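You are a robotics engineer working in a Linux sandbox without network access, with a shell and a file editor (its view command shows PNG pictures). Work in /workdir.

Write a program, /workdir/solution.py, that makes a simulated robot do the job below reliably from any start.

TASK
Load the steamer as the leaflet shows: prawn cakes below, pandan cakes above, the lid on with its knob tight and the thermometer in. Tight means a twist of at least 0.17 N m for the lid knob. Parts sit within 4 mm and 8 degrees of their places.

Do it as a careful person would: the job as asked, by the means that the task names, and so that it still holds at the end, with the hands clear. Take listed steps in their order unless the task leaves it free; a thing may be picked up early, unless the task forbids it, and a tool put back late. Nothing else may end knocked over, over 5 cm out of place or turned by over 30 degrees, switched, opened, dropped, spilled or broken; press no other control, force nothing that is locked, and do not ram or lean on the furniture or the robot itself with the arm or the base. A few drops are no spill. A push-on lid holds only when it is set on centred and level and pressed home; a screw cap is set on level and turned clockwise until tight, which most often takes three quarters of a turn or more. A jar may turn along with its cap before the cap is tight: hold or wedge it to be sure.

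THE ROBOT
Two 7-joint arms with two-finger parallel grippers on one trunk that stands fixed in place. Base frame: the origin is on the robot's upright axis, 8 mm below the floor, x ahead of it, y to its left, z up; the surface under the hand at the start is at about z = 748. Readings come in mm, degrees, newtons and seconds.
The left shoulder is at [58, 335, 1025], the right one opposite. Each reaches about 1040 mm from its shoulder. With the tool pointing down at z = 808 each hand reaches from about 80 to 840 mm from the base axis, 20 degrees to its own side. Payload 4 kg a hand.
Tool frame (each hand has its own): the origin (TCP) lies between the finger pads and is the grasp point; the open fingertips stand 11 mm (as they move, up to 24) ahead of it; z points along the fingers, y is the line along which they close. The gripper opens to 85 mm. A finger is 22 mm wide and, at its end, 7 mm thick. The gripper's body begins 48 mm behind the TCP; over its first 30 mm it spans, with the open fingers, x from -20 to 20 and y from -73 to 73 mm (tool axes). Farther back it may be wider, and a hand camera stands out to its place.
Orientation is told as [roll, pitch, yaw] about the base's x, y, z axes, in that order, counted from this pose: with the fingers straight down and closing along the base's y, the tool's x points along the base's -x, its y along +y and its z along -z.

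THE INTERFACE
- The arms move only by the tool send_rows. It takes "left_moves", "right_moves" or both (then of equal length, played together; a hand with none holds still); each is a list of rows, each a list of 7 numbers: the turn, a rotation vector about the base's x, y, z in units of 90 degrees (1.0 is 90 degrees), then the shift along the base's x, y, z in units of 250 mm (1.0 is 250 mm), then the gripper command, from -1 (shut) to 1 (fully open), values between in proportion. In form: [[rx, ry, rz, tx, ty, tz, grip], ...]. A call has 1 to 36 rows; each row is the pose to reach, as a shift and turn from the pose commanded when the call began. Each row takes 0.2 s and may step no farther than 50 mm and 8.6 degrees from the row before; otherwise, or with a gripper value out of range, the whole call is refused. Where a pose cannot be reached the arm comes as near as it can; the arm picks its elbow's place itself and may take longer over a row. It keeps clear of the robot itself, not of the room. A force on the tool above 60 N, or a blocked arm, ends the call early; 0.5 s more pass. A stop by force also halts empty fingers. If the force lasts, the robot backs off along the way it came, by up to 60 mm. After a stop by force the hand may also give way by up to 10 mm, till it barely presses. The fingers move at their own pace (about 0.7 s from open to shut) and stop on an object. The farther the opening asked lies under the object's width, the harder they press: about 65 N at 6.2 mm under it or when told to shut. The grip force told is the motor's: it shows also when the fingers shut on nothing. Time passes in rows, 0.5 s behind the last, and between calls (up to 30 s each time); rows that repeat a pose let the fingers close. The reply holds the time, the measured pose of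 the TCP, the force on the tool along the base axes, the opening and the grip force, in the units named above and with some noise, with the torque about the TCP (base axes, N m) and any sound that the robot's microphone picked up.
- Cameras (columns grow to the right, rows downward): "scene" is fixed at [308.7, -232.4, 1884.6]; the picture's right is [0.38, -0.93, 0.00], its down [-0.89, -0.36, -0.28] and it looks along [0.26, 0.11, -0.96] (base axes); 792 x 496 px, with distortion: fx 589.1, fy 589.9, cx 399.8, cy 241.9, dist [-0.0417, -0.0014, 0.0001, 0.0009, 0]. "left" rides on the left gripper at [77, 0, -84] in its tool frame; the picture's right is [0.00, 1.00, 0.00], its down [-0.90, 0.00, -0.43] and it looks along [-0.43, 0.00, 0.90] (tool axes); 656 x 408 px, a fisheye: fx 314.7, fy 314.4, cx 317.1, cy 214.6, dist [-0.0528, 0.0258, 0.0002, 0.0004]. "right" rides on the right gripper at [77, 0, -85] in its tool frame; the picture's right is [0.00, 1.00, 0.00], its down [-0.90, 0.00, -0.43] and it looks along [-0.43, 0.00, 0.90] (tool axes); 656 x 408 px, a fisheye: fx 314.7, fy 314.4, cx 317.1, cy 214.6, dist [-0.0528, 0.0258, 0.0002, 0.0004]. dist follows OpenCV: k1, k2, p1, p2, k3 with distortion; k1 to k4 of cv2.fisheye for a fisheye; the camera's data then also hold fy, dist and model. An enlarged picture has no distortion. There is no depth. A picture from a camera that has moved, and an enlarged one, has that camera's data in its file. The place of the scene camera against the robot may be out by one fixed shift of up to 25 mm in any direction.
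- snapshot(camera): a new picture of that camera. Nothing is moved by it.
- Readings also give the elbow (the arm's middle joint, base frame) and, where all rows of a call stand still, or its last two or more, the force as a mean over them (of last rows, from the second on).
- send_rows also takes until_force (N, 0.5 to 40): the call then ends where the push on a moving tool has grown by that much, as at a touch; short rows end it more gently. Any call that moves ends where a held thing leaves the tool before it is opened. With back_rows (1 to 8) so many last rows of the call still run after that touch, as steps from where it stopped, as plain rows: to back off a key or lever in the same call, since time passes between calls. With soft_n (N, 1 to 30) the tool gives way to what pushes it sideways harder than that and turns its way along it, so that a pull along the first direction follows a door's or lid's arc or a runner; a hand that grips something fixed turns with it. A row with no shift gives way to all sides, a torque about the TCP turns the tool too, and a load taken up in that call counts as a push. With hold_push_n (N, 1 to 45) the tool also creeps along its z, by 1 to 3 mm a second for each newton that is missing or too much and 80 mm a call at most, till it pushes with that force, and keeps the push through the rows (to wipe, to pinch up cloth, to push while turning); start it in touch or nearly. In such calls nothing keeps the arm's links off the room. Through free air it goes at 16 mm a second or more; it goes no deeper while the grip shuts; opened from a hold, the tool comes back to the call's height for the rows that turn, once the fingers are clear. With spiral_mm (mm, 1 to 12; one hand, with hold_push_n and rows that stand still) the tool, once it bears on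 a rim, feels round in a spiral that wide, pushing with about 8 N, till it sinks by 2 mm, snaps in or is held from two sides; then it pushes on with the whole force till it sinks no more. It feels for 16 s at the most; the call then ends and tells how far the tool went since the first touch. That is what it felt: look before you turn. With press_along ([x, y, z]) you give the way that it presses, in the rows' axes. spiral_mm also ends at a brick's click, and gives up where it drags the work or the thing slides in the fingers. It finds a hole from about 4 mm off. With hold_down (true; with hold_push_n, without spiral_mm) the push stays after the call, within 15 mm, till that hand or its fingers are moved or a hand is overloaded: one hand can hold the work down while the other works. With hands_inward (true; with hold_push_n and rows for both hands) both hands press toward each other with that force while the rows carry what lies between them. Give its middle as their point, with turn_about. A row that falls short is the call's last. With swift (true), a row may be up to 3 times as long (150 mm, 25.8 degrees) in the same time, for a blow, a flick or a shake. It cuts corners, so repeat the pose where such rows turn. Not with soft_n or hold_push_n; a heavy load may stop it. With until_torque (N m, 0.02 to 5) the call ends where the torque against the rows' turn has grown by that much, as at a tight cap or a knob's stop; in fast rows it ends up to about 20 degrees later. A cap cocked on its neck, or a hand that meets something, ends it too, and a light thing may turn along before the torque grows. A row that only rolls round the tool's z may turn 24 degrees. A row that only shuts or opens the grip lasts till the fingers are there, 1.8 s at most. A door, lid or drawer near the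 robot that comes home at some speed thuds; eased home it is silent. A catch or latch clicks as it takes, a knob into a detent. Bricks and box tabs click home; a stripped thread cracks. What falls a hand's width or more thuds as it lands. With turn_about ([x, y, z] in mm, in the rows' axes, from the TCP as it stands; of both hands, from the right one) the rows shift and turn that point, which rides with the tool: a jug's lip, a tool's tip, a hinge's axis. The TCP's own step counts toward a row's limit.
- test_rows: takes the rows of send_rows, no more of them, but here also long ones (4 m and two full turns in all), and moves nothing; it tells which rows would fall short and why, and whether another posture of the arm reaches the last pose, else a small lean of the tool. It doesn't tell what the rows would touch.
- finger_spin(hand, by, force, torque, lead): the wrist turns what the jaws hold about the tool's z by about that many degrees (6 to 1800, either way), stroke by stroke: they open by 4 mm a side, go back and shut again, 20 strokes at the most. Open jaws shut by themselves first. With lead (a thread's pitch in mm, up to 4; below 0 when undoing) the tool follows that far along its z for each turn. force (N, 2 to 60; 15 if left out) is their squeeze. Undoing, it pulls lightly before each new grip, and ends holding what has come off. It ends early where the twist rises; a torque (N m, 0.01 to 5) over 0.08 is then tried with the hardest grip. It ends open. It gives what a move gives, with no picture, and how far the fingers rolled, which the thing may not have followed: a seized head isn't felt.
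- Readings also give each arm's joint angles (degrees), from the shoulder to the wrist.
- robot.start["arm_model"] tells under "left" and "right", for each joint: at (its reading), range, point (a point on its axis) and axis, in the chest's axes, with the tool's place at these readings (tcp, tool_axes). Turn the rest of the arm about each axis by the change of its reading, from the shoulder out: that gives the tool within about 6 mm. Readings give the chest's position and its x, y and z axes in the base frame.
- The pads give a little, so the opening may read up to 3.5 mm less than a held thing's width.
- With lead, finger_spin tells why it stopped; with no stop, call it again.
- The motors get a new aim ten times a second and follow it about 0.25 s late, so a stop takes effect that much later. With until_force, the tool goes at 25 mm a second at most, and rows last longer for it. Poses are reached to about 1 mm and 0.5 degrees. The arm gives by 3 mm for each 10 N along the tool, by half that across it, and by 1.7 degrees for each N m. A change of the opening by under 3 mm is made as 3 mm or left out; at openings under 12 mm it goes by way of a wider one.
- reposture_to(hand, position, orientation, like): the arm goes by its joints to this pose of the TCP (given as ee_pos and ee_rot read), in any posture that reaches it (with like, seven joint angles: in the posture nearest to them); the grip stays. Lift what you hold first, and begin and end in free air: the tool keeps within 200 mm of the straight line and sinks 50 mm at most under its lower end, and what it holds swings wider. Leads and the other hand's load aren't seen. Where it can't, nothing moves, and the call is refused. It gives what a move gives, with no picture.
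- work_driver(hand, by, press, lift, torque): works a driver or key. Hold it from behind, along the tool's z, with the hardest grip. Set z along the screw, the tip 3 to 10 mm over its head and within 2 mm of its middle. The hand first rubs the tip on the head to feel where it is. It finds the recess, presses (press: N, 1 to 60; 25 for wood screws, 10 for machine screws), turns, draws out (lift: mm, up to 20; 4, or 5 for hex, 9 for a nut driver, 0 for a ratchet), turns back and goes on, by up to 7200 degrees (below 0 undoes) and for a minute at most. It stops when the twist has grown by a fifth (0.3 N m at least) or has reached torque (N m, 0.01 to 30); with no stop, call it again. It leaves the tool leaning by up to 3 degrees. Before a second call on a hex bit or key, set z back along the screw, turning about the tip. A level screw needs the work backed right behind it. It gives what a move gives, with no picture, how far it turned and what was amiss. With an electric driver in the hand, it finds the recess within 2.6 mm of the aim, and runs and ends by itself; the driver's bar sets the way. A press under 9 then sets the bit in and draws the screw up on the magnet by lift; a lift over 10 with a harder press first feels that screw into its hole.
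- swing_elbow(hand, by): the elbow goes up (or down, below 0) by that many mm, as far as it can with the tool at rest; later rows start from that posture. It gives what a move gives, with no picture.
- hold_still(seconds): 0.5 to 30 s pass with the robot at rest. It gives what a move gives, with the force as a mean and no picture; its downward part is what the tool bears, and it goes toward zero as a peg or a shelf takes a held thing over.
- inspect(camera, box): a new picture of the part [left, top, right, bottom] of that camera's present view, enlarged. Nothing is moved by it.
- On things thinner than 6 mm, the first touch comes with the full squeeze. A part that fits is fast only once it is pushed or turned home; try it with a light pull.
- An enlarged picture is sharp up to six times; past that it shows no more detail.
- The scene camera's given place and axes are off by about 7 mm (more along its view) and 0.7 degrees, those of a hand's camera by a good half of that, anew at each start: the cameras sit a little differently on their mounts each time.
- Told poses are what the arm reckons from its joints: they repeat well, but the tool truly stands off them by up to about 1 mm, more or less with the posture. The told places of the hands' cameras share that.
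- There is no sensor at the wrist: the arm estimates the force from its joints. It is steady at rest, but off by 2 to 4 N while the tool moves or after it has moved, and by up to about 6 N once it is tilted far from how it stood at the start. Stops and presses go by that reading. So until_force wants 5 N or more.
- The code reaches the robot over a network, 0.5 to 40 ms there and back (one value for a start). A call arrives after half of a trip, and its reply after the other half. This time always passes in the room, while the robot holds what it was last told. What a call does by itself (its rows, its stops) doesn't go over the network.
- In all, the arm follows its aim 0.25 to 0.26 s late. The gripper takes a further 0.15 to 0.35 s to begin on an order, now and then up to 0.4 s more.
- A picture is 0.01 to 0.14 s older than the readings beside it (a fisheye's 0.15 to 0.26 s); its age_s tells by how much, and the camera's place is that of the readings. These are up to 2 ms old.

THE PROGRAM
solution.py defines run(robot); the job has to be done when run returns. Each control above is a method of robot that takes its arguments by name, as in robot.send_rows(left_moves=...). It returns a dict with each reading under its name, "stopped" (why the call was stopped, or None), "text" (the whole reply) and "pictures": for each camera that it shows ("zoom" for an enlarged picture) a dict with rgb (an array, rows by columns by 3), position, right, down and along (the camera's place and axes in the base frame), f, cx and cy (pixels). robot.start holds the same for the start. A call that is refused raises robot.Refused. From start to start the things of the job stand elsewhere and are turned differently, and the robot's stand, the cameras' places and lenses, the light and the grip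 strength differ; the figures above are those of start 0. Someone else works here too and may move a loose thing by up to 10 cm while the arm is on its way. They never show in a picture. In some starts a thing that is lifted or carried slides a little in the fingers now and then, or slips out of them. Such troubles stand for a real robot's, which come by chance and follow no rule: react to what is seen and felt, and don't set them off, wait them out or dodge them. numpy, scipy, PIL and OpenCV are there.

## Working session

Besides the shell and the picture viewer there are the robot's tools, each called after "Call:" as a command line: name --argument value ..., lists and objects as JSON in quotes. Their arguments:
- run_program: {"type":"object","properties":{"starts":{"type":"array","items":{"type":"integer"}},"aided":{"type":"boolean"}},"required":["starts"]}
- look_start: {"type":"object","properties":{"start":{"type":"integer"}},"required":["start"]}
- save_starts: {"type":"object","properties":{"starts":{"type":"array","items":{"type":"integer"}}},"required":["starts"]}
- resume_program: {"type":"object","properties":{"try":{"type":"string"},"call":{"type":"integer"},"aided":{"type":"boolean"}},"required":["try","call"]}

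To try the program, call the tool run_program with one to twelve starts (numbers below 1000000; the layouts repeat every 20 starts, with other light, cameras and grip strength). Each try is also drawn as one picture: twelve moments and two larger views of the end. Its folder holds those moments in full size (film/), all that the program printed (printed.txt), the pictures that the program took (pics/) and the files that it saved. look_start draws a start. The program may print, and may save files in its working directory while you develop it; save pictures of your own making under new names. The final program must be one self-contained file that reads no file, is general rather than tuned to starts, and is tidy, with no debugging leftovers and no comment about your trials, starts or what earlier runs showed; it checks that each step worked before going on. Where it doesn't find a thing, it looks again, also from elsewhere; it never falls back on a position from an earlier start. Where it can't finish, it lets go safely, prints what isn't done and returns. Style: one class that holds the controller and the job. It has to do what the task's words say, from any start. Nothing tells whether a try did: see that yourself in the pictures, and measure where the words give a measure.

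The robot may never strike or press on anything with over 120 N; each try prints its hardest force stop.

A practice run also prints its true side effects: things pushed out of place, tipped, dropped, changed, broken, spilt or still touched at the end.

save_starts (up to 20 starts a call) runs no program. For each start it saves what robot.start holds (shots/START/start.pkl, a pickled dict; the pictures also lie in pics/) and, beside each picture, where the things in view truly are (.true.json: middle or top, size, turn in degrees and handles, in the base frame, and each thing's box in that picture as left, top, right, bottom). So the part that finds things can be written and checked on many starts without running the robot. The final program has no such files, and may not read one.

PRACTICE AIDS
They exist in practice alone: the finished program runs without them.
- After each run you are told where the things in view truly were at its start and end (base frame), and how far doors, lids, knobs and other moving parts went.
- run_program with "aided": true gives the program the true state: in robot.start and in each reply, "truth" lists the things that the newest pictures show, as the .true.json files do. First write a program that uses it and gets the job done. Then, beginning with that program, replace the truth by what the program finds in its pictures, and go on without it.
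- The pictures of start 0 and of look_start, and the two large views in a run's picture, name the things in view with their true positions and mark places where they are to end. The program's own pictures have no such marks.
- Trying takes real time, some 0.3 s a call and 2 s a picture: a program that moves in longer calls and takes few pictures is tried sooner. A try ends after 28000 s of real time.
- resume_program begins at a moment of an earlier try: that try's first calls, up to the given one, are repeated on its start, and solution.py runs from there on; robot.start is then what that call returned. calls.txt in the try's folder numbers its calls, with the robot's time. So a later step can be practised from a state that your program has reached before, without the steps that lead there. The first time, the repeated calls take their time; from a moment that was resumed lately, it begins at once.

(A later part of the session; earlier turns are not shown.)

```bash
cd /workdir; cat dev/p3.py | head -480
```

```text
class SteamerLoader:
    """Controls the two arms and loads the steamer. A setback raises RuntimeError, and the step is tried again."""

    def __init__(self, robot):
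        self.robot, self.readings = robot, robot.start
        self.aim = {hand: self.reckon(hand) for hand in SIDE}
        self.opening = {hand: 85 for hand in SIDE}
        self.mount = {hand: np.zeros(6) for hand in SIDE}
        self.tier_views = {}
        self.table = 740.0                        # rough until the cameras have measured it
        self.parts = {}                           # by name; a held part keeps the place it was taken from
        self.held = {}                            # by hand: the part's name, place and axes in the tool's frame
        self.numbers = count(1)
        self.handled = None                       # the cake that was last reached for
        self.recounted = set()
        self.failed_grips = []
        self.clutter = np.zeros((0, 3))
        self.free_spots = [np.array([550.0, 350, 0])]  # no furniture stands to the right of these
        self.top = "pot"                          # the steamer's uppermost part
        self.yaw = -90.0                          # where the lid's grommet is to point
        self.screwed = 0                          # how far the knob has been turned
        self.attempt = 0                          # how often the present step has been tried before
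        self.vacated = {hand: [] for hand in SIDE}  # where large parts have left room on the table

    # ------------------------------------------------------------ moving

    def read(self, hand, name):
        return np.array(self.readings[f"{hand}_{name}"], float)

    def pose(self, hand):
        axes = Rotation.from_euler("xyz", self.read(hand, "ee_rot"), degrees=True).as_matrix() @ tool(180)
        return self.read(hand, "ee_pos"), axes

    def reckon(self, hand):
        """The hand's coordinates, with the heading wound as far as its wrist is."""
        at, axes = self.pose(hand)
        return coordinates(at, axes, bearing(at - SHOULDER[hand]) - SIDE[hand] * self.read(hand, "joint angles")[6])

    def play(self, hand, stops, shift=45, twist=8.4, **limits):
        """Goes through the stops. Returns whether one of the limits ended the move early."""
        way = [row for a, b in zip([self.aim[hand], *stops], stops) for row in steps(a, b, shift, twist)]
        while way:
            start, start_axes = pose_at(self.aim[hand])
            rows = ([*turn_of(axes @ start_axes.T) / 90, *(at - start) / 250, self.opening[hand] / 42.5 - 1]
                    for at, axes in map(pose_at, way[:36]))
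            rows = np.array(list(takewhile(lambda row: norm(row[:3]) < 1.9, rows)))
            self.readings = self.robot.send_rows(**{f"{hand}_moves": rows.tolist()}, **limits)
            self.aim[hand], way = way[len(rows) - 1], way[len(rows):]
            stopped = self.readings["stopped"] or ""
            if stopped or "out of reach" in self.readings["text"]:
                self.aim[hand] = coordinates(*self.pose(hand), self.aim[hand][6])
                way = way and steps(self.aim[hand], way[0], shift, twist) + way[1:]
            if hand in self.held and ("left the tool" in stopped or not self.grips(hand)):
                raise RuntimeError(f"the {self.part_with(hand)} slipped out of the {hand} hand")
            if stopped and not limits:
                raise RuntimeError(stopped)
            if stopped:
                return True
        return False

    def move(self, hand, at=None, axes=None, by=0, pause=0, **options):
        """Moves straight to a pose or by a shift, and stays there for some rows."""
        now, now_axes = pose_at(self.aim[hand])
        goal = coordinates((now if at is None else at) + by, now_axes if axes is None else axes, self.aim[hand][6])
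        return self.play(hand, [goal] * (1 + pause), **options)

    def set_opening(self, hand, opening):
        self.opening[hand] = opening
        self.move(hand)

    def grips(self, hand):
        return self.read(hand, "opening") > self.opening[hand] + 0.8

    def route(self, hand, goal):
        """Stops on the way to the goal that rise no higher than it takes to clear what stands there."""
        way = np.array([self.aim[hand], *steps(self.aim[hand], goal, 30, 8)])
        body, cylinders = hand_points(self.opening[hand]), self.obstacles()
        if hand in self.held:
            name, offset, turned = self.held[hand]
            shape = self.parts[name].shape
            load = offset + np.vstack([ring(shape.radius, 0, 20)[:, :3], Z * shape.height]) @ turned.T
            body = np.vstack([body, np.pad(load, [(0, 0), (0, 1)])])
            if not shape.rests:
                way[:, 3:6] = turn(np.outer(way[:, 6] - goal[6], Z)) @ goal[3:6]
        for stop in way:
            stop[:3] -= overreach(hand, *pose_at(stop))
            points = stop[:3] + body[:, :3] @ pose_at(stop)[1].T
            aside = Y * min(0, (self.room_on_left(points) - body[:, 3]).min())
            near = cdist((points + aside)[:, :2], cylinders[:, :2]) < cylinders[:, 3] + body[:, 3:] + 14
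            tops = np.where(near, cylinders[:, 2], 0).max(1, initial=self.table + 44)
            stop[:3] += aside + Z * max(0, (tops + body[:, 3] + 14 - points[:, 2]).max())
        heights = maximum_filter1d(way[:, 2], 3)
        way[:, 2] = np.minimum(np.maximum.accumulate(heights), np.maximum.accumulate(heights[::-1])[::-1])
        way[:, :3] -= [overreach(hand, *pose_at(stop)) for stop in way]
        return [*way, goal]

    def travel(self, hand, at, axes, opening=None):
        """Goes to a pose in free air."""
        self.opening[hand] = opening or self.opening[hand]
        goal = coordinates(at - overreach(hand, at, axes), axes, bearing(at - SHOULDER[hand]))
        self.play(hand, self.route(hand, goal) + [goal])
        reached = coordinates(*self.pose(hand), goal[6])
        if norm(reached - goal) > 1.6:
            self.aim[hand] = reached
            self.play(hand, [goal, goal])
        if norm(coordinates(*self.pose(hand), goal[6]) - goal) > 10:
            raise RuntimeError(f"the {hand} arm does not get to its pose")

    def middle(self):
        return self.parts["pot"].at[1] if "pot" in self.parts else 0

    def park(self, hand):
        """Takes the hand out of the other one's way."""
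        at = np.array([520, self.middle() + SIDE[hand] * 410, self.table + 240])
        at[1] += min(0, self.room_on_left(at[None])[0] - 95)
        if norm(self.aim[hand][:3] - at) > 30:
            self.unwind(hand)
            self.travel(hand, at, tool(0))

    def unwind(self, hand):
        """Brings a wound-up arm back to its usual posture. A wrist that has flipped over is straightened for that."""
        joints = self.read(hand, "joint angles")
        if joints[[1, 5]].min() < 0 or abs(joints[[2, 4]]).max() > 55:
            lean, at = 45 * (joints[5] < 0), self.aim[hand][:3]
            high = np.array([520 + 3 * lean, SIDE[hand] * np.clip(SIDE[hand] * at[1], 220, 300), 1110])
            with suppress(self.robot.Refused):
                self.play(hand, self.route(hand, coordinates(high, tool(0, lean), 0)))
                self.readings = self.robot.reposture_to(hand=hand, position=high.tolist(),
                                                        orientation=[0, int(lean), 180], like=HOME_JOINTS)
            self.aim[hand] = self.reckon(hand)

    def make_ready(self, hand):
        self.park(OTHER[hand])
        self.unwind(hand)

    # ------------------------------------------------------------ choosing poses

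    def obstacles(self, least=0):
        """Cylinders (x, y, top, radius) around the known parts of at least that radius."""
        rows = [(0, 0, 0, 0)]
        for name, part in self.parts.items():
            if part.shape.radius >= least and all(name != load[0] for load in self.held.values()):
                bulk = np.array(part.shape.bulk)
                rows.append(np.column_stack([part.at + bulk[:, :3] @ part.axes.T, bulk[:, 3]]))
        return np.vstack(rows)

    def room_on_left(self, points):
        """Furniture may stand right beside the table, so the hands go no farther left than the job's things."""
        spots = np.array(self.free_spots)
        return (spots[:, 1] - 0.15 * abs(points[:, :1] - spots[:, 0])).max(1) - points[:, 1]

    def easiest(self, hand, poses, opening=85, penalties=0):
        """The pose that suits the arm best and leaves the hand most room, and its cost."""
        body, cylinders, costs = hand_points(opening), self.obstacles(), []
        cylinders = cylinders[norm(cylinders[:, :2] - poses[0][0][:2]) < 400]
        clutter = self.clutter[norm(self.clutter - poses[0][0]) < 170]
        clutter = np.pad(flat(clutter) + Z * (self.table + 44), [(0, 0), (0, 1)])
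        finger = body[:, 3] == 0
        for at, axes in poses:
            points = at + body[:, :3] @ axes.T
            depth = cylinders[:, 3] - norm(cylinders[:, :2] - (at + 14 * axes[:, 2])[:2])
            entered = (depth > 12) & (cylinders[:, 3] == TIER.radius)
            gaps = gaps_to(points, cylinders)
            gaps[np.ix_(finger, depth > 0)] = 99
            gaps[:, entered] = gaps_to(points, cylinders[entered] - [0, 0, 0, 4], -1)
            gaps = np.minimum(gaps.min(1, initial=99), self.room_on_left(points))
            gaps = np.minimum(gaps, points[:, 2] - self.table + 99 * finger) - body[:, 3]
            unknown = gaps_to(points, clutter).min(1, initial=99) - body[:, 3]
            cramp = sum(excess(10, gaps[group].min(), 1) + excess(10, unknown[group].min(), 1.4) for group in (finger, ~finger))
            failures = sum(alike((at, axes), pose) for pose in self.failed_grips)
            costs.append(strain(hand, at, axes) + cramp + excess(1, gaps.min(), 0.2) + 300 * failures)
        costs = np.add(costs, penalties)
        return poses[costs.argmin()], costs.min()

    # ------------------------------------------------------------ looking

    def picture(self, hand, at=None, radius=0):
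        """The hand camera's whole view, or the enlarged surroundings of a point."""
        tcp, axes = self.pose(hand)
        if at is None:
            pic = self.robot.snapshot(camera=hand)["pictures"][hand]
        else:
            view = remounted(camera_at(self.robot.start["pictures"][hand], tcp + axes @ EYE, axes @ EYE_AXES), self.mount[hand])
            middle, half = project(view, at), view["f"] * radius / norm(at - view["position"])
            corners = np.clip(np.add([middle.real, middle.imag], [[-half], [half]]), 0, view["rgb"].shape[1::-1])
            pic = self.robot.inspect(camera=hand, box=corners.astype(int).ravel().tolist())["pictures"]["zoom"]
        opening = self.read(hand, "opening") + 5 * (hand in self.held)
        return remounted({**pic, "hand": (tcp, axes, opening)}, self.mount[hand])

    def look_down(self, hand, at, distance, headings=range(-90, 91, 30), leans=range(-5, 46, 10)):
        """Aims the camera at a point, from straight above if the arm can."""
        ahead, options = bearing(at - SHOULDER[hand]), list(product(headings, leans))
        poses = [(at - axes @ (EYE + distance * EYE_AXES[:, 2]), axes) for axes in (tool(ahead + a, b) for a, b in options)]
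        self.make_ready(hand)
        pose, _ = self.easiest(hand, poses, penalties=[((lean - 25) / 6) ** 2 for _, lean in options])
        self.travel(hand, *pose, 85)

    def sweep(self, hand, rounds, first=()):
        """Pictures of the hand's side of the table; each round looks from other places."""
        changes = np.take([(0, 0, 0), (70, 50, -45), (-60, -40, 30)], rounds, axis=0, mode="wrap")
        views = [(change + view) * [1, SIDE[hand], SIDE[hand]] + Y * self.middle() for change in changes for view in VANTAGES[hand]]
        for x, y, heading in [(*spot[:2], 0) for spot in first] + views:
            self.look_down(hand, np.array([x, y, self.table]), 390, [heading, heading - 45 * SIDE[hand]])
            yield self.picture(hand)

    def hidden(self, pic, points, margin, least):
        """Whether the lines of sight to these points pass near a known part of at least that radius."""
        cylinders, eye = self.obstacles(least), pic["position"]
        slopes = (points - eye) / (points[:, 2:] - eye[2])
        return np.any([gaps_to(eye + slopes * (self.table + z - eye[2]), cylinders).min(1) < margin
                       for z in (0, 20, 40, 70, 100, 140, 180, 220, 260) if self.table + z < eye[2]], axis=0)

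    def remember(self, name, part):
        self.parts[name] = part
        self.free_spots.append(part.at + Y * (part.shape.radius + 36))
        return part

    def note_cakes(self, pic):
        middles = circles(pic, 23.3, self.table + 26, 0.5)
        for middle in middles[~self.hidden(pic, middles, 3, 50)][:20]:
            cup = fit(pic, CUP, [(middle - Z * 26, UPRIGHT)], 3, SLIDE)
            plain = angle(Z, pic["position"] - middle) < 47 and in_sight(pic, middle + ring(20, 0, 12)[:, :3]).all()
            if plain and cup.score > 0.55 and flavour_of(pic, cup):
                known = [name for name, part in self.parts.items() if part.shape is CUP and norm(part.at - cup.at) < 40]
                self.remember(known[0] if known else f"{flavour_of(pic, cup)} cake {next(self.numbers)}", cup)

    def note_clutter(self, pic):
        def plain(points):
            return (unit(pic["position"] - points) @ Z > 0.84) & in_sight(pic, points)

        points = clutter_in(pic, self.table)[0]
        points = points[plain(points)]
        self.clutter = np.vstack([self.clutter[~plain(self.clutter)], points[~self.hidden(pic, points, 9, 0)]])

    def look_closely(self, hand, shape, at, level=None):
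        """Measures a part from above, if it is there. One that rests flat gets the height of its level."""
        small, levels = shape.radius < 50, self.table + LEVELS
        level = level or (levels[abs(levels - at[2]).argmin()] if self.on_steamer(at) else self.table)
        at, middle = flat(at) + Z * level, flat(at) + Z * (level + shape.height / 2)
        self.look_down(hand, middle, 230 if small else 260)
        part = locate(self.picture(hand, middle, 60 if small else 145), shape, at, 25, SLIDE_TURN if shape is POT else FREE)
        if part.score < 0.45:
            return None
        if small:
            self.look_down(hand, part.at, 230, leans=ASLANT)     # a slanting view tells it from things of another height
            again = fit(self.picture(hand, part.at, 60), shape, [(part.at, part.axes)], 8, SLIDE_TURN)
            return part if again.score > 0.45 and norm(again.at - part.at) < 3 else None
        if abs(part.at[2] - level) < 4 and tilt_of(part) < 1.5:
            return part._replace(at=flat(part.at) + Z * level, axes=turn(Z * bearing(part.axes[:, 0])))
        return part if abs(part.at[2] - level) < 30 else None

    def likely_places(self, hand, pic, shape):
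        """Where in the job's part of the table the hand's present view seems to show such a part, the likeliest first."""
        def best(guesses, least):
            return [flat(f.at) + Z * self.table for f in sorted(guesses, key=lambda f: -f.score)[:4] if f.score > least]

        places = candidates(pic, shape, self.table)
        mine = SIDE[hand] * places[:, 1] > -30 if shape is TIER else abs(places[:, 1] - self.middle()) < 720
        within_reach = (abs(places[:, 0] - 600) < 380) & (self.room_on_left(places) > -20)
        places = places[mine & within_reach & ~self.hidden(pic, places, 3, 0)][:12]
        places = best([locate(pic, shape, at, 22, SLIDE_TURN) for at in places], 0.3)
        if shape.radius > 50:
            return places
        return best([locate(self.picture(hand, at + Z * 15, 55), shape, at, 25, SLIDE_TURN) for at in places], 0.5)

    def spot(self, hand, pic, shape):
        """Such a part, if a closer look bears out that the picture shows one."""
        return next(filter(None, (self.look_closely(hand, shape, at) for at in self.likely_places(hand, pic, shape))), None)

    def examine(self, hand, name, *shapes):
        """Measures a part of one of these shapes where it was last seen, or else searches the table for it."""
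        last = self.parts.get(name)
        for shape in shapes:
            if part := last and self.look_closely(hand, shape, last.at):
                return self.remember(name, part)
        self.parts.pop(name, None)
        for number, shape in product(range(3), shapes):
            for pic in self.sweep(hand, [number], [last.at] if last and not number else []):
                if part := self.spot(hand, pic, shape):
                    return self.remember(name, part)
        raise RuntimeError(f"the {name} is nowhere to be seen")

    def examine_top(self, hand, shape):
        """Measures the steamer's uppermost part. Where that has moved by more than its play, the rest has gone along."""
        if self.top == "pot":
            return self.examine(hand, "pot", POT)
        last = self.parts[self.top]
        if not (top := self.look_closely(hand, shape, last.at)):
            top = self.look_closely(hand, shape, locate(self.picture(hand), shape, last.at, 120, SLIDE_TURN).at, last.at[2])
        if not top:
            raise RuntimeError(f"the {self.top} is not to be seen on the steamer")
        if norm(shift := flat(top.at - last.at)) > 10:
            self.parts.update({name: part._replace(at=part.at + shift) for name, part in self.parts.items() if self.on_steamer(part.at)})
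        return self.remember(self.top, top)

    def on_steamer(self, at):
        return "pot" in self.parts and norm(flat(at - self.parts["pot"].at)) < POT.radius

    def to_centre(self, part, most):
        """The shift, of that length at most, that brings a part over the pot's middle."""
        shift = flat(self.parts["pot"].at - part.at)
        return unit(shift) * min(norm(shift), most)

    # ------------------------------------------------------------ handling

    def in_hand(self, hand):
        (at, axes), (name, offset, turned) = self.pose(hand), self.held[hand]
        return self.parts[name]._replace(at=at + axes @ offset, axes=axes @ turned)

    def hold(self, hand, name, part):
        at, axes = self.pose(hand)
        self.held[hand] = name, (part.at - at) @ axes, axes.T @ part.axes

    def part_with(self, hand):
        part, name = self.in_hand(hand), self.held.pop(hand)[0]
        self.parts[name] = part
        return name

    def holding(self, hand, at, axes):
        """The tool pose that brings the held part to this pose."""
        _, offset, turned = self.held[hand]
        return at - axes @ turned.T @ offset, axes @ turned.T

    def close_on(self, hand, name, part):
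        self.parts[name] = part
        self.set_opening(hand, part.shape.grip.firm)
        if not self.grips(hand) or self.read(hand, "opening") > part.shape.grip.loose - 4:
            self.set_opening(hand, part.shape.grip.wide)
            raise RuntimeError(f"the fingers did not close on the {name}")
        self.hold(hand, name, part)

    def opening_for(self, part):
        return part.shape.grip.loose if self.on_steamer(part.at) else part.shape.grip.wide

    def grasp(self, hand, name, at, axes):
        """Takes a part with the tool at this pose, after a last look from just above it."""
        part = self.parts[name]
        self.make_ready(hand)
        self.travel(hand, at - 48 * axes[:, 2], axes, self.opening_for(part))
        pic = self.picture(hand, part.at, 50) if part.shape.radius < 20 else self.picture(hand)
        seen = fit(pic, part.shape, [(part.at, part.axes)], 8, SLIDE_TURN)
        if seen.score < 0.35:
            raise RuntimeError(f"the {name} is not where it was")
        if part.shape.rests:
            seen = part
        at, up = at + seen.at - part.at, upward(axes)
        self.failed_grips.append((at, axes))
        if self.move(hand, at + 30 * up, until_force=8) or self.move(hand, at, until_force=8):
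            self.move(hand, by=30 * up)
            raise RuntimeError(f"the fingers met something at the {name}")
        self.close_on(hand, name, seen)
        self.failed_grips.clear()
        self.move(hand, by=Z * 24, shift=8)

    def regard(self, hand):
        """Measures how the part sits in the fingers, in which it may have slid."""
        part, (tcp, axes) = self.in_hand(hand), self.pose(hand)
        pic = self.picture(hand, tcp + 14 * axes[:, 2], 40) if part.shape.radius < 50 else self.picture(hand)
        seen = in_fingers(pic, part)
        if seen.score < 0.3:
            raise RuntimeError(f"the {self.held[hand][0]} does not sit in the fingers as it should")
        self.hold(hand, self.held[hand][0], seen)

    def seat(self, hand, at, axes, depth):
        """Lowers the held part by touch; where it does not sink into its place, tries again just beside."""
        tcp, turned = self.holding(hand, at, axes)
        for aside in [0 * Z, *1.5 * toward(np.arange(0, 360, 60))]:
            if self.move(hand, tcp + aside + Z * (depth + 4), turned, until_force=10):
                break
            self.move(hand, tcp + aside - Z * 2, shift=2.5, until_force=6)
            if self.pose(hand)[0][2] - tcp[2] < depth * 0.55:
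                return
            self.move(hand, by=Z * 4)
        self.move(hand, by=Z * 20)
        raise RuntimeError(f"the {self.held[hand][0]} does not go into its place")

    def release(self, hand):
        self.set_opening(hand, self.parts[self.part_with(hand)].shape.grip.loose)
        self.move(hand, by=Z * 36, shift=12, pause=1)

    def set_down(self, hand, at, axes):
        self.travel(hand, *self.holding(hand, at + Z * 30, axes))
        self.move(hand, by=Z * -22, until_force=8)
        self.move(hand, by=Z * -10, shift=2, until_force=5)
        self.release(hand)

    def put_back(self, hand):
        """Sets the held part down where it was taken from."""
        self.unwind(hand)
        part = self.parts[self.held[hand][0]]
        poses = [self.holding(hand, part.at, turn(Z * a) @ part.axes) for a in range(0, 360, 12)]
        self.set_down(hand, part.at, self.easiest(hand, poses, part.shape.grip.loose)[0][1] @ self.held[hand][2])

    def carry(self, hand, name, place, by):
        """Takes an upright part and seats it at the place, turned by that angle or one that comes to the same."""
        part, plans = self.parts[name], []
        shape = part.shape
        leans = (0, 12, -12) if shape.radius > 50 else (0, 12, 22, 32, -15)
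        for lean, side, first in product(leans, (1, -1)[:1 + bool(shape.grip.out)], range(0, shape.period, 12)):
            headings = np.arange(first, 360, shape.period)
            (pick, cost), (put, more) = (self.easiest(hand, [grip_pose(shape, at, a, lean, side) for a in turns], shape.grip.wide)
                                         for at, turns in ((part.at, headings), (place + Z * 24, headings + by)))
            plans.append((cost + more + (lean / 8) ** 2, pick, put))
        _, pick, put = min(plans, key=lambda plan: plan[0])
        axes = put[1] @ pick[1].T @ turn(Z * bearing(part.axes[:, 0]))
        self.grasp(hand, name, *pick)
        if shape.radius > 50 and not self.on_steamer(part.at):
            self.vacated[hand].append(part.at)
        self.travel(hand, *self.holding(hand, place + Z * 26, axes))
        self.regard(hand)
        if shape is KNOB:
            place = self.steady_top(self.picture(hand)).at + Z * KNOB_SEAT
        self.seat(hand, place, axes, NESTING)
        self.release(hand)

    def grip_across(self, hand, part, slant):
        """The easiest grip across the width of a lying part, its axis at that slant to the fingers, and its cost."""
        floor, offsets = self.table, [0 * Z]
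        if self.on_steamer(part.at):
            floor, offsets = self.parts[self.top].at[2] + PLATE, [X * x + Z * z for x in (0, -7, 7) for z in (0, 3)]
        poses, penalties, body = [], [], hand_points(part.shape.grip.loose)
        for roll, offset in product(range(0, 360, 6), offsets):
            axes = part.axes @ turn(Z * roll) @ turn(Y * -slant)
            at, lean = part.at - axes @ (14 * Z + offset), angle(axes[:, 2], -Z)
            if lean < 51 and abs(axes[2, 1]) < 0.45:
                lowest = (at + body[body[:, 3] == 0, :3] @ axes.T)[:, 2].min()
                poses.append((at + upward(axes) * max(0, floor + 3 - lowest), axes))
                penalties.append((lean / 12) ** 2 + (axes[2, 1] / 0.07) ** 2 + 3 * abs(offset).sum())
        return self.easiest(hand, poses, self.opening_for(part), penalties) if poses else (None, np.inf)

    def set_upright(self, name):
        """Sets a fallen part on the table, as nearly upright as a hand can turn it."""
        part, plans = self.parts[name], []
        heights, tilts = np.transpose(part.shape.rests)
        for hand in SIDE:
            spots = self.vacated[hand] + [part.at] * (not self.on_steamer(part.at))
            if not spots or SIDE[hand] * (self.middle() - part.at[1]) > 150:
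                continue
            picks = {slant: self.grip_across(hand, part, slant) for slant in range(-180, 180, 5)}
            for lean in range(-50, 66, 5):
                poses = [(flat(spot) + Z * (self.table + heights[0]) - 14 * axes[:, 2], axes)
                         for spot in spots for axes in (tool(a, lean) for a in range(0, 360, 15))]
                put, more = self.easiest(hand, poses, part.shape.grip.wide)
                for slant, (pick, cost) in picks.items():
                    plans.append((cost + more + (angle(put[1] @ turn(Y * slant) @ Z, Z) / 9) ** 2, hand, pick, put))
        _, hand, pick, (at, axes) = min(plans, key=lambda plan: plan[0])
        self.grasp(hand, name, *pick)
        turned = axes @ self.held[hand][2]
        self.set_down(hand, flat(at + 14 * axes[:, 2]) + Z * (self.table + np.interp(angle(turned[:, 2], Z), tilts, heights)), turned)

    def steady_top(self, pic):
        """The steamer's uppermost part as this picture, taken from just above it, shows it."""
        top = self.parts[self.top]
        seen = fit(pic, top.shape, [(top.at, top.axes)], 10, SLIDE)
        if seen.score < 0.2:
            raise RuntimeError("the steamer is not where it was")
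        return seen

    # ------------------------------------------------------------ the job: each step returns True once it is seen done

    def view_tier(self, hand, name):
        """Looks at a tier from several sides, which tells how the camera sits on the hand."""
        tier, views = self.examine(hand, name, TIER), []
        middle = tier.at + Z * 12
        for heading, lean, distance in ((0, 25, 330), (75, 35, 230), (75, 5, 210), (-75, 0, 210)):
            self.look_down(hand, middle, distance, [SIDE[hand] * heading], [lean])
            pic = self.picture(hand, middle, 95)
            views.append((pic, fit(pic, TIER, [(tier.at + Z * z, tier.axes) for z in range(-10, 11, 2)], 20, FREE, tries=3)))
        self.tier_views[hand] = views
        return min(seen.score for _, seen in views) > 0.4 and mount_errors([views])[2] < 0.7

    def survey(self):
        errors, self.table, _ = mount_errors(list(self.tier_views.values()))
        self.mount = dict(zip(self.tier_views, errors))
        self.parts = {name: part._replace(at=flat(part.at) + Z * self.table) for name, part in self.parts.items()}
        pot = self.examine("right", "pot", POT)
        pics = [pic for hand in ("right", "left") for pic in self.sweep(hand, [0])]
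        self.parts.update({f"leaflet {k}": leaflet for k, leaflet in enumerate(leaflets_in(pics, pot.at))})
```

```bash
cd /workdir; sed -n 480,830p dev/p3.py
```

```text
        self.parts.update({f"leaflet {k}": leaflet for k, leaflet in enumerate(leaflets_in(pics, pot.at))})
        for note, pic in product((self.note_cakes, self.note_clutter), pics):
            note(pic)
        return True

    def stack(self, hand, name, shape):
        """Sets a tier or the lid on the steamer, centred over the pot and turned like it."""
        if not self.brought(name):
            base = self.examine_top(hand, TIER)
            turned = wrap(bearing(base.axes[:, 0]) - self.yaw, base.shape.period)
            self.yaw += turned * (base.shape is POT or abs(turned) > 5)
        base, part = self.parts[self.top], self.examine(hand, name, shape)
        place = base.at + self.to_centre(base, 0.9) + Z * (base.shape.height - NESTING)
        by = wrap(self.yaw - bearing(part.axes[:, 0]), shape.period)
        if norm(part.at - place) > 2.8 or tilt_of(part) > 1.5 or abs(by) > (7 if shape is LID else 4):
            return self.carry(hand, name, place, by)
        self.top = name
        return True

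    def lacks(self, flavour):
        return sum(flavour in name for name in self.parts) < len(HOLES)

    def add_cake(self, kind, cup):
        self.remember(f"{kind} cake {next(self.numbers)}", cup)

    def fill(self, flavour):
        """Sets one more cake in the top tier, or first stands up one that has fallen over."""
        self.find_cakes(flavour)
        tier = self.parts[self.top]
        loaded = [part.at for name, part in self.parts.items() if name.startswith("loaded")]
        holes = [hole for hole in (HOLES + Z * CUP_SEAT) @ tier.axes.T if all(norm(tier.at + hole - at) > 20 for at in loaded)]
        if not holes:
            return flavour in self.recounted or self.recount(flavour)
        names = [name for name in self.parts if name.startswith(flavour)]
        if not names:
            raise RuntimeError(f"no more {flavour} cakes are to be seen")
        for self.handled in names:
            if self.parts[self.handled].shape is FALLEN_CUP:
                return self.set_upright(self.handled)
        hand, self.handled, *plan = self.plan_cake(names, holes)
        self.load_cake(hand, self.handled, *plan)

    def recount(self, flavour):
        """Looks the full tier over, since setting one cake in may have upset another."""
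        self.check_tier("right", flavour)
        self.recounted.add(flavour)

    def plan_cake(self, names, holes):
        """Shares the holes out so that every cake can be brought to its own, and picks the easiest one."""
        middle, styles = self.parts[self.top].at, list(product(SIDE, (0, 12, 22, -15)))
        picks = {(name, hand, lean): self.easiest(hand, [grip_pose(CUP, self.parts[name].at, a, lean) for a in range(0, 360, 12)],
                                                  CUP.grip.wide, excess(SIDE[hand] * (middle - self.parts[name].at)[1], 100, 10))
                 for name in names for hand, lean in styles}
        puts = [{(hand, lean): self.easiest(hand, [grip_pose(CUP, middle + hole + Z * 54, bearing(hole) + a, lean) for a in (0, 180)],
                                            CUP.grip.loose, (lean / 8) ** 2) for hand, lean in styles} for hole in holes]
        costs = np.array([[[picks[(name, *style)][1] + put[style][1] for style in styles] for put in puts] for name in names])
        plans = []
        for cake, hole in zip(*linear_sum_assignment(costs.min(2))):
            name, (hand, lean) = names[cake], styles[costs[cake, hole].argmin()]
            pick, cost = picks[name, hand, lean]
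            urgency = 20 * self.on_steamer(self.aim[hand][:3]) - cost
            plans.append((urgency, hand, name, holes[hole], pick, puts[hole][hand, lean][0]))
        return max(plans, key=lambda plan: plan[0])[1:]

    def load_cake(self, hand, name, hole, pick, put):
        self.grasp(hand, name, *pick)
        self.travel(hand, *put)
        self.regard(hand)
        place, axes = self.steady_top(self.picture(hand)).at + hole, self.in_hand(hand).axes
        self.seat(hand, place, turn(swing(axes[:, 2], Z)) @ axes, 10)
        self.release(hand)
        pic = self.picture(hand, place + Z * 20, 70)
        with suppress(RuntimeError):
            place = self.steady_top(pic).at + hole
        if not seated(pic, place):
            raise RuntimeError(f"the {name} does not sit in its hole")
        self.parts[f"loaded {name}"] = self.parts.pop(name)._replace(at=place)

    def find_cakes(self, flavour):
        """Looks for the cakes that are not known; one that was handled but not loaded may now lie anywhere."""
        last = self.parts.pop(self.handled, None)
        near = "right" if (last.at[1] < self.middle() if last else self.attempt % 2) else "left"
        if last or self.attempt and self.lacks(flavour):
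            self.check_tier(near, flavour)
        for hand, first in ((near, [last.at] if last else []), (OTHER[near], [])):
            pics = self.sweep(hand, [self.attempt + 1], first)
            while self.lacks(flavour) and (pic := next(pics, None)):
                cup = self.spot(hand, pic, FALLEN_CUP)
                if cup and tilt_of(cup) > 25:
                    self.add_cake(flavour, cup)
                    self.note_clutter(self.picture(hand))
                else:
                    self.note_cakes(pic)

    def check_tier(self, hand, flavour):
        """Notes anew which cakes sit in the top tier's holes, and which lie in it otherwise."""
        tier = self.examine_top(hand, TIER)
        middle, holes = tier.at + Z * 30, HOLES @ tier.axes.T
        above = self.picture(hand, middle, 110)
        self.look_down(hand, middle, 240, leans=ASLANT)
        aslant = self.picture(hand, middle, 110)
        self.parts = {name: part for name, part in self.parts.items() if flavour not in name or not self.on_steamer(part.at)}
        taken = [place for place in tier.at + holes + Z * CUP_SEAT if seated(aslant, place)]
        for place in taken:
            self.add_cake(f"loaded {flavour}", Found(CUP, place, UPRIGHT, 1))
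        strays = strays_in(tier, above, aslant)
        while self.lacks(flavour) and (cup := next(strays, None)):
            if all(norm(cup.at - place - Z * 20) > 19 for place in taken):
                taken.append(cup.at - Z * 20)
                self.add_cake(flavour, cup)

    def brought(self, name):
        return name in self.parts and self.on_steamer(self.parts[name].at)

    def knob_on(self, seat):
        self.look_down("right", seat, 200, leans=ASLANT)
        seen = fit(self.picture("right", seat + Z * 15, 45), KNOB, [(seat, UPRIGHT)], 8, SLIDE)
        return seen.score > 0.4 and norm(seen.at - seat) < 5

    def set_knob(self):
        lid = self.examine_top("right", LID) if self.attempt > self.brought("knob") else self.parts["lid"]
        seat = lid.at + Z * KNOB_SEAT
        if self.brought("knob") and self.knob_on(seat):
            return True
        knob = self.examine("right", "knob", *((KNOB, FALLEN_KNOB) if self.attempt else (KNOB,)))
        self.note_clutter(self.picture("right"))
        if knob.shape is FALLEN_KNOB:
            return self.set_upright("knob")
        self.carry("right", "knob", seat, 0)

    def tighten(self):
        """The left hand screws the knob down, while the right one holds the lid by its grommet."""
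        lid = self.examine_top("right", KNOBBED_LID)
        seat, ahead = lid.at + Z * KNOB_SEAT, bearing(lid.at - SHOULDER["left"])
        short = norm(overreach("left", *grip_pose(KNOB, seat, 0)))
        lean, half = (short / 3.2, 50) if short > 11 else (0, 100)
        self.park("right")
        self.travel("left", *grip_pose(KNOB, seat + Z * 20, ahead - half, lean), KNOB.grip.loose)
        seat += np.mean([self.knob_offset(seat, heading, lean) for heading in (ahead - half, ahead + half)], 0)
        seat += self.hold_lid(lid)
        if self.round_knob(seat, ahead + half, lean, until_force=10):
            raise RuntimeError("the fingers met something at the knob")
        for _ in range(1300 // half):
            self.set_opening("left", KNOB.grip.firm)
            if not self.grips("left"):
                raise RuntimeError("the fingers did not close on the knob")
            if tight := self.stroke(seat - Z * 0.5, ahead - half, lean):
                break
            self.set_opening("left", 44)
            self.round_knob(seat, ahead + half, lean)
        self.set_opening("right", 36)
        self.round_knob(seat, self.aim["left"][6] + wrap(self.yaw - bearing(lid.axes[:, 0])) + 2, lean)
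        self.move("left", by=Z * -2)
        self.set_opening("left", 44)
        for hand in SIDE:
            self.move(hand, by=Z * 20, shift=10)
        self.screwed *= tight                     # a knob that never gets tight has not taken the thread
        return tight

    def hold_lid(self, lid):
        """Pinches the grommet and eases the lid up and off the tier's wall. Returns how far that has moved the knob."""
        at, axes = fork_pose(lid.at, bearing(lid.axes[:, 0]))
        self.travel("right", at + Z * 22, axes, 24)
        if self.move("right", at, shift=4, until_force=8) and self.aim["right"][2] > at[2] + 3:
            raise RuntimeError("the fingers met something at the grommet")
        self.set_opening("right", 0)
        if not self.grips("right"):
            raise RuntimeError("the fingers did not close on the grommet")
        shift = flat(self.parts["upper tier"].at - lid.at)
        shift = unit(shift) * min(norm(shift), 2) * (norm(shift) < 5)
        self.move("right", *fork_pose(lid.at + shift + Z * 3, bearing(lid.axes[:, 0])), shift=1.5)
        return shift + Z * 2

    def sunk(self):
        return Z * THREAD_PITCH * min(self.screwed / 360, THREAD_TURNS)

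    def round_knob(self, seat, heading, lean, **limits):
        """Takes the left hand round the knob's axis to that heading."""
        start = self.aim["left"][6]
        headings = np.linspace(start, heading, 2 + int(abs(heading - start) / 23))
        stops = [coordinates(*grip_pose(KNOB, seat - self.sunk(), a, lean), a) for a in headings]
        stopped = self.play("left", stops, twist=8.4 if lean else 23.5, **limits)
        self.screwed += (start - self.aim["left"][6]) * (self.opening["left"] <= KNOB.grip.firm)
        return stopped

    def knob_offset(self, seat, heading, lean):
        self.round_knob(seat + Z * 20, heading, lean)
        knob = fit(self.picture("left", seat + Z * 20, 40), KNOB, [(seat - self.sunk(), UPRIGHT)], 6, SLIDE)
        if knob.score < 0.4:
            raise RuntimeError("the knob is not where it was")
        return flat(knob.at - seat)

    def stroke(self, seat, end, lean):
        """Turns the gripped knob: briskly while the thread runs free, then by feel. Returns whether it is tight."""
        brisk = min(360 * THREAD_TURNS - 40 - self.screwed, self.aim["left"][6] - end)
        if brisk > 1:
            self.round_knob(seat, self.aim["left"][6] - brisk, lean, until_torque=0.7)
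        if self.aim["left"][6] < end + 1:
            return False
        self.set_opening("left", 0)
        self.set_opening("right", 19)
        if self.turn_by_feel(seat, end, lean):
            return True
        self.set_opening("right", 0)
        return False

    def turn_by_feel(self, seat, end, lean):
        """The twist shows in how far the loose grommet pushes the right hand aside, about 1 mm for 0.12 N m.

        The left arm gives way as well, and is aimed against that so that the lid stays centred.
        Weak fingers may slip on the tight knob, so a lesser twist that lasts will also do.
        """
        bias, strained = 0, 0
        while (heading := self.aim["left"][6]) > end + 1:
            give = (self.pose("right")[0] - self.aim["right"][:3]) @ toward(self.yaw - 90)
            strained += give > 1.6
            if give > 2.6 or strained > 9:
                self.round_knob(seat, heading + give + 1.5, lean)
                return True
            bias = np.clip(bias + 0.7 * flat(grip_pose(KNOB, seat, heading, lean)[0] - self.pose("left")[0]), -4, 4)
            self.round_knob(seat + bias, heading - min(4, 3.9 - give), lean)
        return False

    def straighten_lid(self):
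        """Eases the lid back by its knob if it has followed the tightening; lifted, it puts no twist on the thread.

        It goes past the middle by its play, which brings the tier under it back as well.
        """
        lid = self.examine_top("right", KNOBBED_LID)
        by, shift = wrap(self.yaw - bearing(lid.axes[:, 0])), self.to_centre(lid, 5)
        if abs(by) < 4 and norm(shift) < 1.6 + self.attempt and tilt_of(lid) < 2:
            return True
        knob = lid.at + Z * KNOB_SEAT - self.sunk()
        poses = [grip_pose(KNOB, knob + Z * 24, a, lean) for a in range(-90, 91, 15) for lean in (0, 12)]
        pose, _ = self.easiest("right", poses, KNOB.grip.loose, [(shift @ axes[:, 0]) ** 2 for _, axes in poses])
        self.travel("right", *pose, KNOB.grip.loose)
        self.move("right", by=Z * -24, until_force=10)
        self.close_on("right", "knob", Found(KNOB, knob, UPRIGHT, 1))
        self.move("right", by=Z * 3, shift=1.5)
        for beyond in (self.to_centre(lid, 3.4) / 2, 0):
            self.move("right", *self.holding("right", knob + shift + beyond + Z * 3, turn(Z * by)), shift=1, twist=2)
        self.move("right", by=Z * -3, shift=1.5)
        self.release("right")

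    def gauge_place(self):
        return self.parts["lid"].at + self.parts["lid"].axes @ GROMMET + Z * 6

    def insertion(self, offset, turned):
        """The tool pose that holds the thermometer just over the grommet, with the hand away from the knob, and its cost."""
        above, headings = self.gauge_place() + Z * (GAUGE.height + 8), range(0, 360, 12)
        return self.easiest("right", [(above - tool(a) @ turned.T @ offset, tool(a) @ turned.T) for a in headings],
                            GAUGE.grip.loose, [excess(abs(wrap(a - self.yaw - 180)), 40, 3) for a in headings])

    def resting(self, slant):
        """How to stand the thermometer on its edge where another part has left room: the tool's axes, the dial's place, the cost."""
        plans = []
        for spot, heading, droop in product(self.vacated["right"], range(0, 360, 20), (0, 8)):
            gauge = Found(GAUGE, spot + Z * GAUGE.radius, turn(Z * heading) @ turn(Y * (90 - droop)), 1)
            put, cost = self.grip_across("right", gauge, slant)
            plans.append((put and put[1], gauge.at, cost + droop + (self.grip_across("right", gauge, -75)[1] if put else 0)))
        return min(plans, key=lambda plan: plan[2])

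    def gauge_in(self):
        place = self.gauge_place()
        self.look_down("right", place, 170, leans=ASLANT)
        seen = fit(self.picture("right", place, 40), GAUGE, [(place + Z * z, tool(0)) for z in range(0, 21, 2)], 3, SHIFT, tries=11)
        return seen.score > 0.4 and norm(seen.at - place) < 5

    def insert_gauge(self):
        """Takes the thermometer and puts it in; if it lies the wrong way for that, first stands it on its edge."""
        if self.brought("thermometer") and self.gauge_in():
            return True
        if self.attempt:
            self.examine_top("right", KNOBBED_LID)
        gauge, plans = self.examine("right", "thermometer", GAUGE), []
        self.note_clutter(self.picture("right"))
        for slant in range(-145, 146, 10):
            pick, cost = self.grip_across("right", gauge, slant)
            if pick and -90 < slant < -60:
                plans.append((cost + self.insertion(14 * Z, turn(Y * slant))[1] + ((slant + 75) / 8) ** 2, pick, slant, None))
            elif pick:
                *rest, more = self.resting(slant)
                plans.append((cost + more + 40, pick, slant, rest))
        _, pick, slant, rest = min(plans, key=lambda plan: plan[0])
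        self.parts["thermometer"] = gauge._replace(axes=pick[1] @ turn(Y * slant))
        self.grasp("right", "thermometer", *pick)
        if rest:
            return self.set_down("right", rest[1], rest[0] @ self.held["right"][2])
        self.travel("right", *self.insertion(*self.held["right"][1:])[0])
        self.regard("right")
        axes = self.in_hand("right").axes
        self.seat("right", self.gauge_place(), turn(swing(axes[:, 2], -Z)) @ axes, 30)
        self.release("right")

    def stand_back(self):
        for hand in SIDE:
            self.park(hand)
        return True

    def let_go(self, hand):
        """Frees the hand: what it carries is put back, anything else is let go of where it is."""
        for _ in range(3):
            try:
                if hand in self.held:
                    return self.put_back(hand)
                self.set_opening(hand, min(self.read(hand, "opening") + 8, 85))
                return self.move(hand, by=Z * 30, shift=15)
            except Exception as setback:
                print(f"Setback: {setback}")

    def persist(self, step, tries):
        for self.attempt in range(tries):
            try:
                if step():
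                    return True
            except Exception as setback:
                print(f"Setback: {setback}")
                for hand in sorted(SIDE, key=lambda h: h in self.held):
                    self.let_go(hand)
        return False

    def job(self):
        return [("measuring the left camera", partial(self.view_tier, "left", "lower tier"), 4),
                ("measuring the right camera", partial(self.view_tier, "right", "upper tier"), 4),
                ("surveying the table", self.survey, 3),
                ("the lower tier", partial(self.stack, "left", "lower tier", TIER), 7),
                ("the prawn cakes", partial(self.fill, "prawn"), 18),
                ("the upper tier", partial(self.stack, "right", "upper tier", TIER), 7),
                ("the pandan cakes", partial(self.fill, "pandan"), 18),
                ("the lid", partial(self.stack, "right", "lid", LID), 7),
                ("the knob", self.set_knob, 8),
                ("tightening the knob", self.tighten, 3),
                ("straightening the lid", self.straighten_lid, 4),
                ("the thermometer", self.insert_gauge, 9)]

    def run(self):
        job = self.job()
        while job and self.persist(*job[0][1:]):
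            job.pop(0)
        self.persist(self.stand_back, 3)
        print("Not done: " + ", ".join(label for label, _, _ in job) if job else "The steamer is loaded.")


def run(robot):
    SteamerLoader(robot).run()
```

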